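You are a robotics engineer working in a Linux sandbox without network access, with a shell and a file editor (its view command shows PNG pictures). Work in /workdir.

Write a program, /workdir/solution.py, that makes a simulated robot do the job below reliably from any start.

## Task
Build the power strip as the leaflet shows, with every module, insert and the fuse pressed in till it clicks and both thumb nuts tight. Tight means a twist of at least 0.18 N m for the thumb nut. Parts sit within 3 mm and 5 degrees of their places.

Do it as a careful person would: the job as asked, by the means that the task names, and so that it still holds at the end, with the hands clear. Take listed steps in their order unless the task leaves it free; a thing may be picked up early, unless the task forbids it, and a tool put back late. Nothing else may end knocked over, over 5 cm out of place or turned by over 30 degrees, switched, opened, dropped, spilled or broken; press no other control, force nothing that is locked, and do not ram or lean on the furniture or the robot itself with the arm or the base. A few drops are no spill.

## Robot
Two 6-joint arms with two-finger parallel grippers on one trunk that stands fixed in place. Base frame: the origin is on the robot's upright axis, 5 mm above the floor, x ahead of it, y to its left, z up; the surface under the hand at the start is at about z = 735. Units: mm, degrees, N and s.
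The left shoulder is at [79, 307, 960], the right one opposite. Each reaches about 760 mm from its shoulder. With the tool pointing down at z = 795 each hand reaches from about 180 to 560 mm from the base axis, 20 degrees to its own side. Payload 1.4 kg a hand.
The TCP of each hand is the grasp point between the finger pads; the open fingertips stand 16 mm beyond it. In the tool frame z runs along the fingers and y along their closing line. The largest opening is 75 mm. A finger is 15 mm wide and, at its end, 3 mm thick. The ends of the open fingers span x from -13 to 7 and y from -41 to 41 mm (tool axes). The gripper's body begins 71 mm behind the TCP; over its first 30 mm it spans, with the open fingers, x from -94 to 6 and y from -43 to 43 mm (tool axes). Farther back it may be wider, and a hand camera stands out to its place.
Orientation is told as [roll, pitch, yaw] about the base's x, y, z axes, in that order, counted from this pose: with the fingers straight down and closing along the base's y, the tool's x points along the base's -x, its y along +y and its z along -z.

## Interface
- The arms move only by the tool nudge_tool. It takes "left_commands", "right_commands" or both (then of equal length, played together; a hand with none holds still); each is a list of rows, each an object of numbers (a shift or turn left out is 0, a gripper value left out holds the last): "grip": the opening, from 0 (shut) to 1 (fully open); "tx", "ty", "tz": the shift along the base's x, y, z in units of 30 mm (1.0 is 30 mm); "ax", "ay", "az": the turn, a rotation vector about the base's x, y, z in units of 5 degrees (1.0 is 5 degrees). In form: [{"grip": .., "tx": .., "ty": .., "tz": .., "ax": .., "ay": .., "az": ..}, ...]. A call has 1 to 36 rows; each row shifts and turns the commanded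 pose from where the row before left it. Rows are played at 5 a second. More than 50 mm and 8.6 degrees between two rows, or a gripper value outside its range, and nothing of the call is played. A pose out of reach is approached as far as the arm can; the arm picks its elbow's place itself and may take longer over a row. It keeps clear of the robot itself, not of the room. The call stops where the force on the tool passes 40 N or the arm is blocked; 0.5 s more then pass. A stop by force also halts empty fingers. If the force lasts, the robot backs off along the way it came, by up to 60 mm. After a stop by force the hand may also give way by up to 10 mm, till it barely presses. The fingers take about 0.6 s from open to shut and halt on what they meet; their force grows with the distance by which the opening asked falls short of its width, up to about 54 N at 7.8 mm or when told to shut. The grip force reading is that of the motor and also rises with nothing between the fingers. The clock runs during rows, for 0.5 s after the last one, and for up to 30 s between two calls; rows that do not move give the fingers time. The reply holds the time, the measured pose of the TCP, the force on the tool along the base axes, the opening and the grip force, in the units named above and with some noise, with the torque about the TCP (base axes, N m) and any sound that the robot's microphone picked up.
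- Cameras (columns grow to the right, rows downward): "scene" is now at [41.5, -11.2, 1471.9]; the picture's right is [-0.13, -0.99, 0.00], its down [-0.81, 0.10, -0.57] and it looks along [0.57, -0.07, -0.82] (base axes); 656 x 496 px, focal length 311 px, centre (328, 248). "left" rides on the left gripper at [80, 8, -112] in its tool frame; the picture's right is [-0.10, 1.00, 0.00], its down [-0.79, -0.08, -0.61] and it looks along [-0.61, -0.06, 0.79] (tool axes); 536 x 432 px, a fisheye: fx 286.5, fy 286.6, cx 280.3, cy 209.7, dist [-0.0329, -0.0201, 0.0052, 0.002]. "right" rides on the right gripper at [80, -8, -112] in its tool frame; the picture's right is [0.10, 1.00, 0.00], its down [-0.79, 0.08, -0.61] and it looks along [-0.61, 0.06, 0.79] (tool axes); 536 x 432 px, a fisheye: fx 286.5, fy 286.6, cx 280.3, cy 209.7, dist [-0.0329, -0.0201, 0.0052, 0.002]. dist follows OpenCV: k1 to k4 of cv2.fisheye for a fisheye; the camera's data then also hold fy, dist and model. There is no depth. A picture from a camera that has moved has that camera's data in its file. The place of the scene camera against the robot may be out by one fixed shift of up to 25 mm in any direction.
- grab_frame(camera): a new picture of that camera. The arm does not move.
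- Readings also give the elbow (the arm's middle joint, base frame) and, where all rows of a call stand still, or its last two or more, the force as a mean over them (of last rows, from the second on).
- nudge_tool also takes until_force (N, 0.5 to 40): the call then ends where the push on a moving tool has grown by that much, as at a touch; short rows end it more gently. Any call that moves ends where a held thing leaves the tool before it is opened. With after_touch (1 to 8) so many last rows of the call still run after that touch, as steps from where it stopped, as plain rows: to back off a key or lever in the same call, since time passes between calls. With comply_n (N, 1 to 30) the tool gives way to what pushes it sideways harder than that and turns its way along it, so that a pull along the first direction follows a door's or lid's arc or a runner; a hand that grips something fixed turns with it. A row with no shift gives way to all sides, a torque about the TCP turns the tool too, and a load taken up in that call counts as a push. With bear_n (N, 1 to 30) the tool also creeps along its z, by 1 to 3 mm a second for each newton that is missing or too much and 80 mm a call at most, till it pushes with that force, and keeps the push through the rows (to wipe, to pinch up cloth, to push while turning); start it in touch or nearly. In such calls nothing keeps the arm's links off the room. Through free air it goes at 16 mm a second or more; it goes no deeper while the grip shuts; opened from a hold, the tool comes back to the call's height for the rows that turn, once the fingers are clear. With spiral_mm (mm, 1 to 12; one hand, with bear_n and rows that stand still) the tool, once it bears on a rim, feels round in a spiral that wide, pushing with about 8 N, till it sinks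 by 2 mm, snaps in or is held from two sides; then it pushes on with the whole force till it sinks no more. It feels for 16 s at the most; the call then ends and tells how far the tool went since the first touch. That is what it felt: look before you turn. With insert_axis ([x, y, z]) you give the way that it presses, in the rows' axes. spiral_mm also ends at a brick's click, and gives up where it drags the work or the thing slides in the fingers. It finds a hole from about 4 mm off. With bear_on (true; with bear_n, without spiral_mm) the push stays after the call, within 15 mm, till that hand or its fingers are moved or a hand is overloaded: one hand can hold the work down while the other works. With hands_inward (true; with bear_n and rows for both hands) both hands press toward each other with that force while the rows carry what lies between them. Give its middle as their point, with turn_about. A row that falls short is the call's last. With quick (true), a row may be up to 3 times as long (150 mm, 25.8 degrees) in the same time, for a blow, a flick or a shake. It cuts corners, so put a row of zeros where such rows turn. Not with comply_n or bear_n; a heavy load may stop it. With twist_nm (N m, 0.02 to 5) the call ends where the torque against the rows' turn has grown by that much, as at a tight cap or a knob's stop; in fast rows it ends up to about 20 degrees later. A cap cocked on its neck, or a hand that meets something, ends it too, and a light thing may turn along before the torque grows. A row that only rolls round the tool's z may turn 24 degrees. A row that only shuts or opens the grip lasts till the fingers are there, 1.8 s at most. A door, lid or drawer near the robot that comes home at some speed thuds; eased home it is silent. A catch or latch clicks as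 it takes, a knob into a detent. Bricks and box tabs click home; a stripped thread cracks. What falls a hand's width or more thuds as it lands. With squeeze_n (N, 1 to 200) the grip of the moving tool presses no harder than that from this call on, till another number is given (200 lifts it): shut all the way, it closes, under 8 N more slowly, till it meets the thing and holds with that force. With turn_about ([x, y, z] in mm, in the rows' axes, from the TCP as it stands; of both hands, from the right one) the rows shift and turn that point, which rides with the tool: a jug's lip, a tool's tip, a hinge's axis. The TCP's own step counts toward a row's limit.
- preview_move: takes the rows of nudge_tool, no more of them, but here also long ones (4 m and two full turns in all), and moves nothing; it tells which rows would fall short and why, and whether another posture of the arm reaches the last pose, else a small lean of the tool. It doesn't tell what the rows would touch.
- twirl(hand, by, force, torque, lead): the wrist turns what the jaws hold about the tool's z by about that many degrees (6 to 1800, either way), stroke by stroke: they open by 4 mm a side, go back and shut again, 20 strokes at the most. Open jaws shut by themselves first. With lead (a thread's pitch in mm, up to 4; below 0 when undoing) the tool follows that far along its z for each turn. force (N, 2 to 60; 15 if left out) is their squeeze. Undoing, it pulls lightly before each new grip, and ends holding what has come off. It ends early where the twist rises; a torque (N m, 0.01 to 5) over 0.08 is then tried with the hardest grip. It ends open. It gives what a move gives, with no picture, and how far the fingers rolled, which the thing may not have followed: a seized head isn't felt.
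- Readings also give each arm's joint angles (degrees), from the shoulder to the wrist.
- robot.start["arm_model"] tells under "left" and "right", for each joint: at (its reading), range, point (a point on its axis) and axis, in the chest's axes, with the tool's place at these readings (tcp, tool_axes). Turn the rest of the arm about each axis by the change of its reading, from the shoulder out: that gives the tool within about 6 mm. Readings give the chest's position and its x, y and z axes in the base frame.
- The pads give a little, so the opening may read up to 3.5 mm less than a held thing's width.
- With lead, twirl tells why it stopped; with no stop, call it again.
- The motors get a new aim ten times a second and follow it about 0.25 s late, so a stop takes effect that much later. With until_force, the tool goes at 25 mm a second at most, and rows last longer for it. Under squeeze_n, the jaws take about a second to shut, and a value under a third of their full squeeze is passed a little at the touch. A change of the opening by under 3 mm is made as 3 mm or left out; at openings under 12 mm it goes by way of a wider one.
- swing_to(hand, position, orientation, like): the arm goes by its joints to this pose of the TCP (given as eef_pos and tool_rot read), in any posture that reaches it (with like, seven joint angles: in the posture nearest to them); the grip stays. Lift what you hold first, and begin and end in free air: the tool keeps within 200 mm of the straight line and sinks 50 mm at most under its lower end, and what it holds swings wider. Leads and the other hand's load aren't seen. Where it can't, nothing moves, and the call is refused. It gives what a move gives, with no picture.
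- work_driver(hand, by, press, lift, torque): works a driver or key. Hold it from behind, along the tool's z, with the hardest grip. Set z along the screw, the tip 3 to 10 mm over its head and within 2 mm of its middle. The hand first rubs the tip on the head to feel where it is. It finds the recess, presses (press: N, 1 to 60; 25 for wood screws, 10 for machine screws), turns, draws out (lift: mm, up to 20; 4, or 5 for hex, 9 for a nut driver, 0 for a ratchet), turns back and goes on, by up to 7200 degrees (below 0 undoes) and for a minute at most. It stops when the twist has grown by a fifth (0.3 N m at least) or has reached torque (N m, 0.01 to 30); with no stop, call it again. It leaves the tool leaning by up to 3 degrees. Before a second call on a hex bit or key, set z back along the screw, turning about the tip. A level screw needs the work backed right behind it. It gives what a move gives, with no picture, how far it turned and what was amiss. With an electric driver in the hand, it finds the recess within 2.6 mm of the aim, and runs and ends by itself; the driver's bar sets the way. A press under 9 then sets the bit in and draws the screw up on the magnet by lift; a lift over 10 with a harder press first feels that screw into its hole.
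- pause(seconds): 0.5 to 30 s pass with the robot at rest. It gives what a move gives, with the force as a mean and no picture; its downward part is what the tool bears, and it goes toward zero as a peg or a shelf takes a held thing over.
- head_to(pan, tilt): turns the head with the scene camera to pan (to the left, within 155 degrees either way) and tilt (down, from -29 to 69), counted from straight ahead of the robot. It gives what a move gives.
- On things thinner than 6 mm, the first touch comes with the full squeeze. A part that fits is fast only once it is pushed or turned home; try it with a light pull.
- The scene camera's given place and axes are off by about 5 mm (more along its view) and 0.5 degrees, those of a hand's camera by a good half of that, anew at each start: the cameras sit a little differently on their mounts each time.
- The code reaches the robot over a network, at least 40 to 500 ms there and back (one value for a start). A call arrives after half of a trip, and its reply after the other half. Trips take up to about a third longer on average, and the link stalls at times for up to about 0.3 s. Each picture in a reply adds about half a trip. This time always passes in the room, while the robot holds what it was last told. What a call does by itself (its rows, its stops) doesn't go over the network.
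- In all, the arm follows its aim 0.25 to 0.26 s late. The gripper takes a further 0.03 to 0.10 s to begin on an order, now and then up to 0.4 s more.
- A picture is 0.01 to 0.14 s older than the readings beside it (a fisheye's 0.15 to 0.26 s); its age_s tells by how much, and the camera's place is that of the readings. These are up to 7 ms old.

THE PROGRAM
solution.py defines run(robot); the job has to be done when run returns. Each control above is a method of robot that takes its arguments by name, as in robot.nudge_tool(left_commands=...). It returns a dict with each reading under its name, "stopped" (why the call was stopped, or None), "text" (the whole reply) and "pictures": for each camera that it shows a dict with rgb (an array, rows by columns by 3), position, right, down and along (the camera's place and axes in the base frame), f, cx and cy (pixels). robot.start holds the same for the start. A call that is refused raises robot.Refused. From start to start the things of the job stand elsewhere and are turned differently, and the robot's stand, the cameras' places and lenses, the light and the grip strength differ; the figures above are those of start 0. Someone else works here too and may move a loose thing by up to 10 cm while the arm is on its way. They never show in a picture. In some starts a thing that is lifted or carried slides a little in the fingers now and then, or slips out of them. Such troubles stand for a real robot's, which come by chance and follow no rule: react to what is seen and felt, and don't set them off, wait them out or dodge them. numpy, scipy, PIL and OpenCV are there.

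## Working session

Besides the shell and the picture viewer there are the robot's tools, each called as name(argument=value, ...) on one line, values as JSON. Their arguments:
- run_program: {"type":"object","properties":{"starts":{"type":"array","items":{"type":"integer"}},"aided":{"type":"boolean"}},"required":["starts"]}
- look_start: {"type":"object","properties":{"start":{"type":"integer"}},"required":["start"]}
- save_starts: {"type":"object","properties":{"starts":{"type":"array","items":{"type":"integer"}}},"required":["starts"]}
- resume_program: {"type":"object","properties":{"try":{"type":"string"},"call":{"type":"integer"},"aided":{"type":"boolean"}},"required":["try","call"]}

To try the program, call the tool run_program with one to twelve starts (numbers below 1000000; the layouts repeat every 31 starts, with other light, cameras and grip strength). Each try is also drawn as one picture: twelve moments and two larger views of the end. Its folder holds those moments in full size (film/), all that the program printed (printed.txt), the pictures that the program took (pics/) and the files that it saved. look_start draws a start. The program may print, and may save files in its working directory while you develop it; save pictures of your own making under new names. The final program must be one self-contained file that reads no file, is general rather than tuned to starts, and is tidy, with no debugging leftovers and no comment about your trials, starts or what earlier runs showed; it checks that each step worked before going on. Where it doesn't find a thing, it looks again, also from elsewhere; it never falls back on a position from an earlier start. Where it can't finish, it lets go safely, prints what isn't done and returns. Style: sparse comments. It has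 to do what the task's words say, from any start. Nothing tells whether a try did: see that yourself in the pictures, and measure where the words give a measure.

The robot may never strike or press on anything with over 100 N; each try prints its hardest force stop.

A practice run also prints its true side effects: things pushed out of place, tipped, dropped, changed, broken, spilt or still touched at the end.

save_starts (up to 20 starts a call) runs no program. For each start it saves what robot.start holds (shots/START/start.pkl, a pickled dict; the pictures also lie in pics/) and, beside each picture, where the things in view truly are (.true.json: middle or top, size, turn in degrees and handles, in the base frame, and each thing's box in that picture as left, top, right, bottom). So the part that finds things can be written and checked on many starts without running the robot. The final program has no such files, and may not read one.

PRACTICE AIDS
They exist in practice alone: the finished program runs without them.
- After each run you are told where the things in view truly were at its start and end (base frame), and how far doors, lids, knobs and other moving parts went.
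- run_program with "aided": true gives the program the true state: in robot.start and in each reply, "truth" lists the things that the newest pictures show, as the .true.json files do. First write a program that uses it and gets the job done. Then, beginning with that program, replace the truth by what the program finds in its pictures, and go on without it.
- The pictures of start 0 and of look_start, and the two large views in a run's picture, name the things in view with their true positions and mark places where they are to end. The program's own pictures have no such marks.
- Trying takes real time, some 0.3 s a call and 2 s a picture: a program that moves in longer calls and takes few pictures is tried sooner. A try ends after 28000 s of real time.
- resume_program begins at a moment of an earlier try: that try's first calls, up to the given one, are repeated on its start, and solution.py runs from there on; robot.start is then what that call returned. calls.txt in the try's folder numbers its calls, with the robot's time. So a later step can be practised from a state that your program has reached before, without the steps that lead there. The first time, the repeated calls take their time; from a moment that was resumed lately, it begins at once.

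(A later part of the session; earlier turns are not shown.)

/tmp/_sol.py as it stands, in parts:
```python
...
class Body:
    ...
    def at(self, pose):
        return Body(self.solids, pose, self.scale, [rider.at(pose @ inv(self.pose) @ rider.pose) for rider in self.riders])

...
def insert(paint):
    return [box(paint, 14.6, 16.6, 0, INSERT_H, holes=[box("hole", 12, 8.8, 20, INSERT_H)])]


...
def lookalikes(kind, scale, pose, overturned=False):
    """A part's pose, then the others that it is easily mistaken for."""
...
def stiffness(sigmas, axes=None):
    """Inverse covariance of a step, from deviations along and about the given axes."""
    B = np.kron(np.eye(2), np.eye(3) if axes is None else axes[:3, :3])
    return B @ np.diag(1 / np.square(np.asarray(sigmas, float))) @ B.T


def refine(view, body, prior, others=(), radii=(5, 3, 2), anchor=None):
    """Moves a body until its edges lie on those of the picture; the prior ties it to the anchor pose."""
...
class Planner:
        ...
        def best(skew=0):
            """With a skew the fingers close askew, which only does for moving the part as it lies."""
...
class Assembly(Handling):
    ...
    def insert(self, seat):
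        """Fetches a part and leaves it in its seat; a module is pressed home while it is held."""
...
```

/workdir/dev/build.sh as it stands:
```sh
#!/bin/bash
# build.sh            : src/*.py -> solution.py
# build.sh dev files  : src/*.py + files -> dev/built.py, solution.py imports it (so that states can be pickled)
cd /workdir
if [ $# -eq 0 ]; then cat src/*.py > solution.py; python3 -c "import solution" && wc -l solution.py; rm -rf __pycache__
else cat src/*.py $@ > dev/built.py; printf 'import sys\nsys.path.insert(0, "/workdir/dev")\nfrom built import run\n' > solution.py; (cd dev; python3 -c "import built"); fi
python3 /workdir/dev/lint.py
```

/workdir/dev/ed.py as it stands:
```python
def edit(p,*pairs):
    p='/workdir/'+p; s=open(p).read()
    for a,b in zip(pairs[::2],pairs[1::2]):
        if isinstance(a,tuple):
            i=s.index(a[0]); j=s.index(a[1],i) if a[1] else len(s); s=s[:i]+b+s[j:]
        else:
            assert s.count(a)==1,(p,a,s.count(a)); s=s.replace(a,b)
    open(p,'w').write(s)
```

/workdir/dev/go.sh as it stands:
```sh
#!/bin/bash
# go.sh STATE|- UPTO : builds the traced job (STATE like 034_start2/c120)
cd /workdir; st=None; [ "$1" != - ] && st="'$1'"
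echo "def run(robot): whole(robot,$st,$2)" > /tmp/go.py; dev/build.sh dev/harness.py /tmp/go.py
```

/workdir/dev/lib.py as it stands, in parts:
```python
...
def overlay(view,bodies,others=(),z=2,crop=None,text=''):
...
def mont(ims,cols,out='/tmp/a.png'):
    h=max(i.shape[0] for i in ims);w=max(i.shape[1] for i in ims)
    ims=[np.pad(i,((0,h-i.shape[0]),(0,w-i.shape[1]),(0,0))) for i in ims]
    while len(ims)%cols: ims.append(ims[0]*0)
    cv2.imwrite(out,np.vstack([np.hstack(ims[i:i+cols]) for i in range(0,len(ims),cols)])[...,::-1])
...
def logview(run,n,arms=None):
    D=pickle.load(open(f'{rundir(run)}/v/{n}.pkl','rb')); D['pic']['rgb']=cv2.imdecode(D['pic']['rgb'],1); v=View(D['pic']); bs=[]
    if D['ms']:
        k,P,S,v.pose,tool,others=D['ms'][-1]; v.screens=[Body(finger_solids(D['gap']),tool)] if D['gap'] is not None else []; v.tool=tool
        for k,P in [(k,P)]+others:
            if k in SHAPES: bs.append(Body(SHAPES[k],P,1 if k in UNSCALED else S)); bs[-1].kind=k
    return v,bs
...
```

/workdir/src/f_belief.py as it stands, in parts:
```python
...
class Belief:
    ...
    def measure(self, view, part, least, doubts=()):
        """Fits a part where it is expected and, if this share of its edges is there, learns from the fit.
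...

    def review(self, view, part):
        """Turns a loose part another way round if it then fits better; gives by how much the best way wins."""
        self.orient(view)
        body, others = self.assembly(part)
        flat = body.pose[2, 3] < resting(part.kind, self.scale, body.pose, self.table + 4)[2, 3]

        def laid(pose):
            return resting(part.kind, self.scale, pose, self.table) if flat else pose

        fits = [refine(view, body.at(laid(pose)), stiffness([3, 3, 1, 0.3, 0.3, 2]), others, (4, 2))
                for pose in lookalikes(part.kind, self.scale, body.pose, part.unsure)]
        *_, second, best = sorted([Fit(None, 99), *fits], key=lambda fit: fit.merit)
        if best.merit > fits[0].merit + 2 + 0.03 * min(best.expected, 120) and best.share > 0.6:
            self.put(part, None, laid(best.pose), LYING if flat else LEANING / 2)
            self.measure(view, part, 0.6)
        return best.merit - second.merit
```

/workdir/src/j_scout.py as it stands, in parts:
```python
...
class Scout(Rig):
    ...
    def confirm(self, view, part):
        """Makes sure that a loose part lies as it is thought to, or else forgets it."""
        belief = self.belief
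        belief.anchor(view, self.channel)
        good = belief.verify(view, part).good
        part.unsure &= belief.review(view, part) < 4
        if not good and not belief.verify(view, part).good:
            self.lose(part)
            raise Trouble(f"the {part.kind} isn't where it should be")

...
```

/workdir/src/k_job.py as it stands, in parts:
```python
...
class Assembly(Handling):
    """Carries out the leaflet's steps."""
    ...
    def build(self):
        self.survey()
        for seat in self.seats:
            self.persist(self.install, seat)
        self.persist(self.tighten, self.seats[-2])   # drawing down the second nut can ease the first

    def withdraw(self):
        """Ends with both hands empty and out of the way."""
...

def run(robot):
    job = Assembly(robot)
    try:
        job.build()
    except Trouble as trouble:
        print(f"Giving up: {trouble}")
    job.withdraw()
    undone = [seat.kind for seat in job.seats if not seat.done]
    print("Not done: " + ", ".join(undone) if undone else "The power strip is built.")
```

View /tmp/a.png

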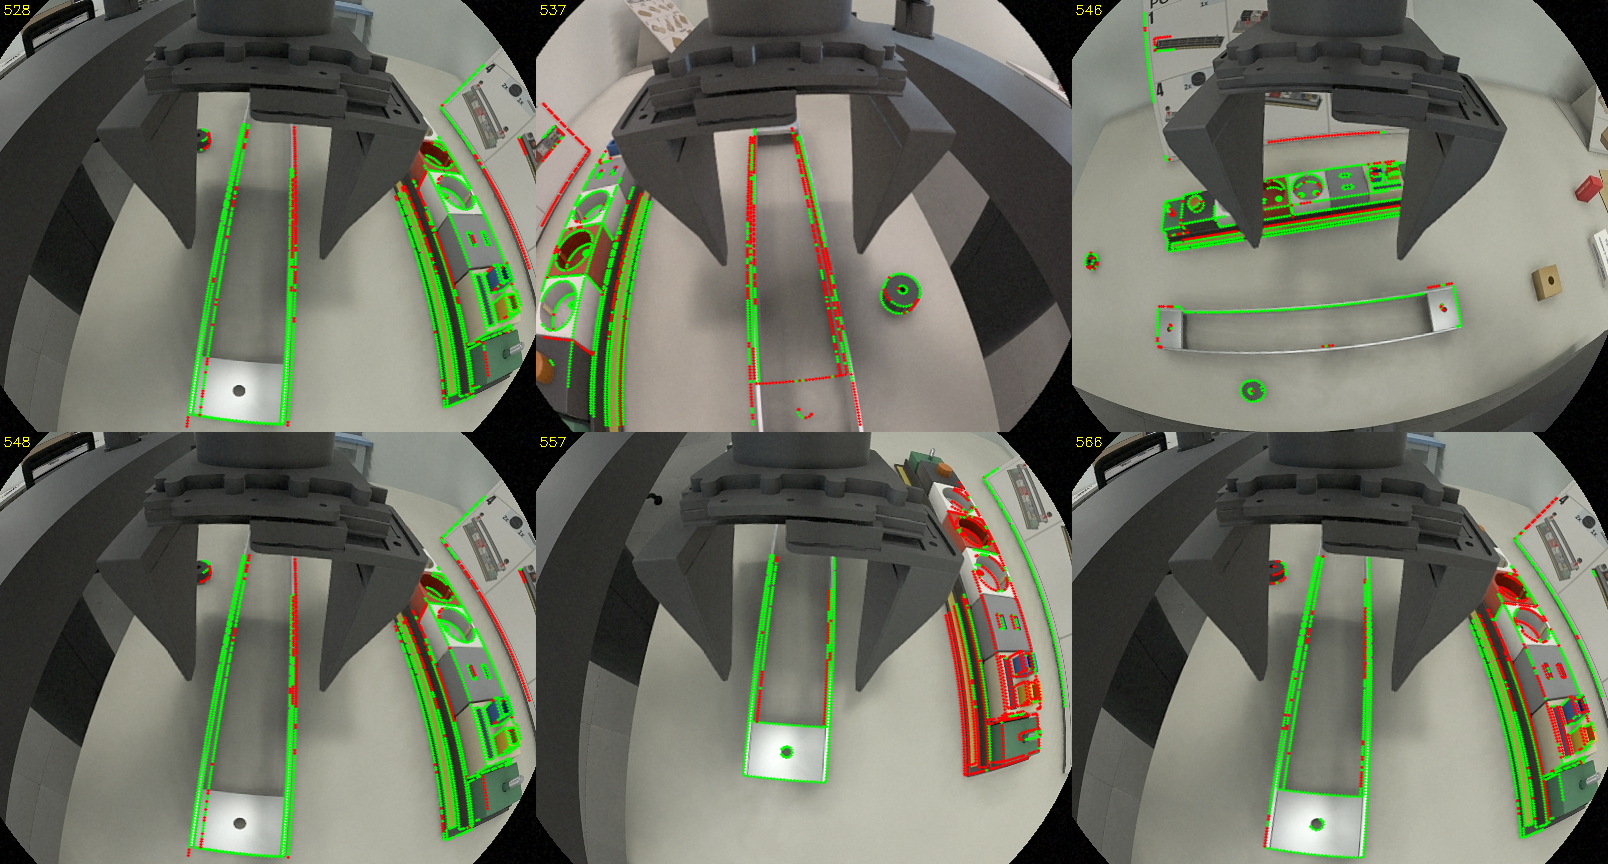

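```bash
cd /workdir && grep -h "take cover\|TROUBLE.*cover" runs/051_start113/log.txt; grep -c "TROUBLE.*cover" runs/04[05]_*/log.txt | grep -v ":0"; for s in 104 112 128; do python3 dev/lg.py 051_$s | grep -B1 -A1 TROUBLE | cut -c1-260; done;  python3 dev/lg.py 051_107 | grep -B1 -A1 "TROUBLE.*\(charg\|stop\)" | cut -c1-260
```

```text
431 take cover right at [394.0 19.0 731.4] w 49.6 lean -0.0 -> 0.0 [492.8 -52.4 751.0] final 6.9
TROUBLE 435 the cover lies otherwise than planned
442 take cover right at [432.7 59.2 731.4] w 49.6 lean 0.0 -> 0.0 [492.7 -52.5 750.9] final 7.9
runs/040_start76/log.txt:2
runs/040_start82/log.txt:2
71 take fuse left at [306 -181 732] w 46.2 lean 18 -> 18 [528 189 738] final 6.4 @73 fus .83 109 [-31.9 26.7 39]
TROUBLE 73 the fuse lies otherwise than planned 73 recover
80 take fuse left at [289 -232 732] w 46.2 lean 24 -> 24 [528 189 738] final 7.3 @82 fus .96 156 [-4.5 .5 2.5] s3[-.1 -1.1 .2] gap 45.4 [.6 -.3 .1] s2[-1.5 -.5 -1.2] 95L[0 .3 11.4] F10[-1.6 -.5 7.1] F10[.2 -.8 7] 100L[1 .5 11.3] F10[-.3 -.5 6.9] F10[-.4 -.5 6.
--
223 take charger left at [518 452 733] w 46.1 lean 30 -> 30 [521 -6.9 739] final 8.5 s1[-1 -.5 -1]
TROUBLE 231 the left arm stopped short: stopped in row 7 (left hand): the held thing left the tool 231 recover 238 seek charger @242 cha .72 74 [.7 .1 0]
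242 take charger left at [513 450 733] w 46.1 lean 42 -> 42 [521 -7.2 739] final 10.6 s2[-.3 -.1 .8] gap 45.4 [-.3 -.4 .3] s2[0 -.5 -.5] @255 cha .65 64 256L[.3 .5 13.3] F10[.8 .5 5.8] F13[.8 .6 4.2] *snap* F16[1.7 1.4 1] 263 admit (0) 0 [-.9 1 -.8] 0
--
354 take fuse left at [388 -191 737] w 17.9 lean 39 -> -42 [529 189 763] final 8.4 @358 cha .74 214 [.7 .1 -.4] s1[-.1 .8 -.4]
TROUBLE 363 the left arm stopped short: stopped in row 8 (left hand): the held thing left the tool 363 recover 370 seek fuse
376 take fuse left at [294 -106 736] w 31.8 lean 9 -> 9 [515 315 736] stage 20.3 s3[.7 1.3 -.8] gap 32.6 [-.8 -.6 .3] @389 fus .78 33 [-.1 2.7 -.5] s1[-.9 0 -.6] @396 fus .81 45 [-.2 3.5 2]
--
446 take blue insert right at [356 84.1 738] w 17 lean 48 -> -42 [520 -43.7 763] final 12
TROUBLE 450 the blue insert lies otherwise than planned 450 recover
457 take blue insert left at [343 59.5 738] w 17 lean 0 -> 0 [360 80.5 738] stage 18
TROUBLE 460 the blue insert lies otherwise than planned 460 recover
467 take blue insert right at [357 84.9 738] w 17 lean 48 -> -42 [519 -44.6 764] final 11.9 s1[-.5 -1.1 -.9] gap 16.3 [1.6 -.4 .5] s1[.2 .2 -1.4] 480L[.3 .2 10.4] F3[-1 -1 9.2] 485 gauge (0) 2.6 485 admit (1) 0 [.1 .4 2.2] 1 485 fingertips (0) .6 right 8 491L[
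86 take fuse left at [310 -52.4 737] w 46 lean 0 -> 0 [490 195 743] final 5.3 @88 fus 01 1 BAD @88 fus 01 1 BAD
TROUBLE 88 the fuse isn't where it should be 88 recover 95 seek fuse
97 take fuse left at [313 37 737] w 46 lean 12 -> 12 [490 195 743] final 5.7 s1[.1 .7 -.5] gap 45.4 [-.5 -.4 -.1] s2[-1 .4 -.8] 112L[.4 0 11.8] F10[1.7 -1.2 5.8] F13[-1.4 0 4.9] *snap* F16[.3 -.5 .9] 119 admit (0) 0 [-1.7 -.5 3] 1
139 take white left at [439 325 739] w 42 lean 6 -> 6 [548 190 745] final 6 @141 whi .23 25 BAD @141 whi .23 25 BAD
TROUBLE 141 the white isn't where it should be 141 recover
148 take white right at [650 -168 739] w 43.8 lean 36 -> 36 [400 30 739] stage 14.9 s3[.3 .1 -.4] gap 43.2 [-2.2 -2.8 0] s1[-1.5 0 -2.1]
--
597 take nut left at [360 275 738] w 23.2 lean 12 -> 12 [544 275 782] final 5.6 s1[-.4 -.1 1] gap 21.8 [-.2 1.3 -.1] s2[.2 -1 -.2] 610L[.1 .6 12.3] F4[-1.5 .7 5.6] 615 gauge (0) 6.5 615 admit (1) 6.5 [-3.7 -1.2 1.6] 0 615 stroke (0) left 210 8 s1[-.7 -.9 .2] t
TROUBLE 710 the left arm stopped short: stopped in row 22 (left hand): the held thing left the tool t2 s1[.1 -.3 .1] 721 wring (6) True idle 3 now 36 turns 8.4
== 724 nut 2346s
243 take charger left at [342 244 733] w 44.5 lean 36 -> 36 [468 -108 739] final 9.1 @247 cha .93 89 [-45.8 11.6 28.9]
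TROUBLE 247 the charger lies otherwise than planned 247 recover
254 take charger left at [370 200 733] w 44.5 lean 36 -> 36 [468 -108 739] final 9.9 s1[-.2 .7 -.5] gap 43.5 [.2 -.3 .2] s2[-.5 .3 -3] 267L[.5 -.1 11.1] F10[1.1 -.4 5.9] *snap* F13[.6 1.3 2.6] 273 admit (0) 0 [-.3 -4.4 1.5] 0
--
583 take nut left at [423 308 733] w 24.6 lean 0 -> 0 [462 123 779] final 5.2 s1[-.1 -.2 -.3] gap 23.6 [-.5 -.7 -.1] s2[0 -1 -1] @597 cha .74 369 [.5 -.4 -.2] 598L[.4 -1 11.6] F4[-.3 -.9 4.5] 603 gauge (0) 4.1 603 admit (1) 4.1 [-.1 -4.7 2.6] 0 603 stroke (0) 
TROUBLE 657 the left arm stopped short: stopped in row 22 (left hand): the held thing left the tool t1  664 wring (3) True idle 5 now 35 turns 5.6
== 667 nut 2088s
```

```bash
cd /workdir && export OMP_NUM_THREADS=1 && V=1 python3 dev/lg.py 051_104 420 475 | cut -c1-520; cat > /tmp/t.py <<'E'
import sys; sys.path.insert(0,'/workdir/dev')
from lib import *
ims=[]
for n in (446,450,460,469,470,471):
    try: v,bs=logview('51_104',n)
    except Exception: continue
    b=[b for b in bs if b.kind=='blue insert'][0]; o=[x for x in bs if x is not b]
    fits=[refine(v,b.at(p),stiffness([3,3,1,.3,.3,2]),o,(4,2)) for p in lookalikes(b.kind,b.scale,b.pose)]
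    print(n,[(round(f.merit,1),round(f.share,2)) for f in fits])
    ims.append(overlay(v,[b],z=4,crop=90,text=str(n)))
mont(ims,4)
E
python3 /tmp/t.py
```

```text
 421L[-.4 -4.4 14.7] F7[-.4 -1 8.5] F10[.4 -.9 6.4] F13[-.5 -2.8 3.9] *snap* F16[-2.6 -2.4 .3] 426 admit (0) 0 [-.5 .3 .7] 1
== 427 fuse 1218s @429 blu .78 52 [.6 -1.9 4.5] @429 blu .92 50 [0 -.2 .4]
429 take blue insert left at [591 441 738] w 17 lean 24 -> 24 [357 82.9 738] stage 19.6 @431 blu 1.00 67 [.9 -.8 -1.6] s2[-.7 -.1 .3] gap 16.3 [.6 -.1 .1] @439 cha .78 344 [-.7 -.1 .5] @439 blu .98 47 [0 .5 .1] s1[-.3 .2 -.2] @446 cha .80 313 [-.6 1 .8] @446 blu 1.00 65 [.3 -1.7 -1.5]
446 take blue insert right at [356 84.1 738] w 17 lean 48 -> -42 [520 -43.7 763] final 12 @450 cha .75 313 [-.7 -.2 -.5] @450 blu .88 89 [-.7 -.1 .6] @450 blu .97 75 [0 -.1 .6]
TROUBLE 450 the blue insert lies otherwise than planned 450 recover @457 cha .88 238
457 take blue insert left at [343 59.5 738] w 17 lean 0 -> 0 [360 80.5 738] stage 18 @460 cha .82 589 @460 blu .78 46 @460 blu .96 52
TROUBLE 460 the blue insert lies otherwise than planned 460 recover @467 cha .88 239
467 take blue insert right at [357 84.9 738] w 17 lean 48 -> -42 [519 -44.6 764] final 11.9 @469 cha .78 316 @469 blu .90 92 s1[-.5 -1.1 -.9] gap 16.3 [1.6 -.4 .5]
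446 [(np.float64(65.0), np.float64(1.0)), (np.float64(13.3), np.float64(0.53)), (np.float64(43.5), np.float64(0.75)), (np.float64(4.7), np.float64(0.44))]
450 [(np.float64(73.7), np.float64(0.97)), (np.float64(22.4), np.float64(0.58)), (np.float64(86.4), np.float64(0.95)), (np.float64(12.2), np.float64(0.48))]
460 [(np.float64(50.7), np.float64(0.96)), (np.float64(9.3), np.float64(0.51)), (np.float64(41.1), np.float64(0.82)), (np.float64(6.2), np.float64(0.46))]
469 [(np.float64(84.7), np.float64(0.9)), (np.float64(16.2), np.float64(0.51)), (np.float64(73.2), np.float64(0.98)), (np.float64(28.4), np.float64(0.66))]
```

View /tmp/a.png

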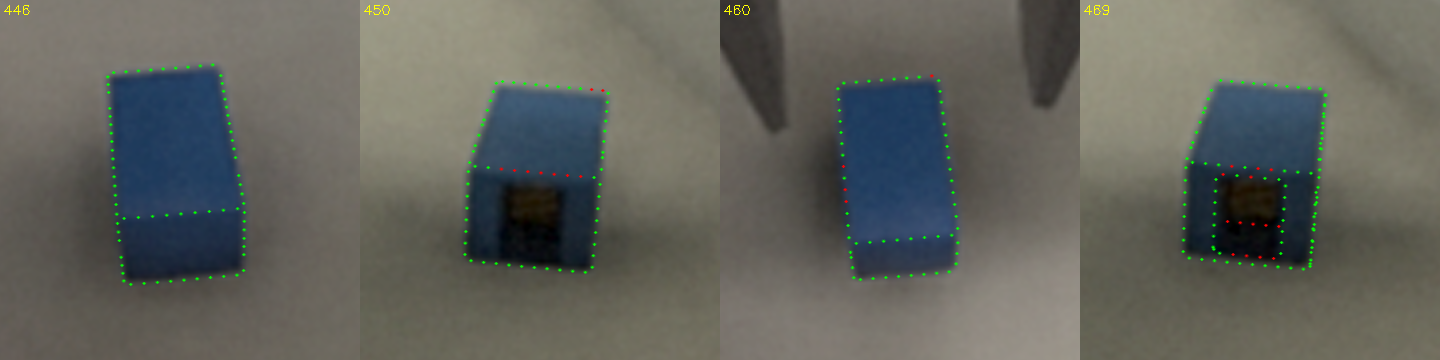

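```bash
cd /workdir && export OMP_NUM_THREADS=1 && cat > /tmp/e.py <<'E'
import sys; sys.path.insert(0,'/workdir/dev')
from ed import edit
edit('src/f_belief.py','def review(self, view, part):','def review(self, view, part, again=True):',
'''            self.measure(view, part, 0.6)
        return best.merit - second.merit''','''            self.measure(view, part, 0.6)
            if again:
                return self.review(view, part, False)
        return best.merit - second.merit''')
edit('src/j_scout.py','part.unsure &= belief.review(view, part) < 4','part.unsure &= part.kind != "cover" and belief.review(view, part) < 4')
edit('src/k_job.py',('def run(robot):',None),'''def run(robot):
    job = Assembly(robot)
    try:
        job.build()
    except Trouble as trouble:
        print(f"Giving up: {trouble}")
    finally:
        job.withdraw()
        undone = [seat.kind for seat in job.seats if not seat.done]
        print("Not done: " + ", ".join(undone) if undone else "The power strip is built.")
''')
E
python3 /tmp/e.py; dev/build.sh; sed -n 1,30p src/a_geom.py; awk 'length>130' solution.py | wc -l; grep -h "slow" runs/051_start10[4-6]/log.txt | awk '{print $NF}' | sort -n | tail -3
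```

```text
2214 solution.py
"""Builds the modular power strip with two soft arms, guided by fitting part models to the pictures."""
import contextlib
import itertools
from dataclasses import dataclass

import cv2
import numpy as np
from scipy import ndimage
from scipy.linalg import block_diag
from scipy.spatial import ConvexHull
from scipy.spatial.transform import Rotation

# ---------------------------------------------------------------- geometry (mm, degrees, 4x4 poses)

UP = np.array([0.0, 0.0, 1.0])
norm = np.linalg.norm


def unit(v):
    v = np.asarray(v, float)
    return v / np.maximum(norm(v, axis=-1, keepdims=True), 1e-12)


def shift(*p):
    p = np.asarray(p[0] if len(p) == 1 else p, float)
    T = np.zeros(p.shape[:-1] + (4, 4)) + np.eye(4)
    T[..., :3, 3] = p
    return T


11
```

```bash
cd /workdir && export OMP_NUM_THREADS=1 && cat > /tmp/e.py <<'E'
import sys; sys.path.insert(0,'/workdir/dev')
from ed import edit
edit('src/k_job.py',('def run(robot):',None),'''def run(robot):
    job = Assembly(robot)
    try:
        job.build()
    except Exception as trouble:    # whatever it is, the hands still have to let go
        print(f"Giving up: {trouble}")
    job.withdraw()
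    undone = [seat.kind for seat in job.seats if not seat.done]
    print("Not done: " + ", ".join(undone) if undone else "The power strip is built.")
''')
E
python3 /tmp/e.py; dev/go.sh - 15
```

```text
(no output)
```

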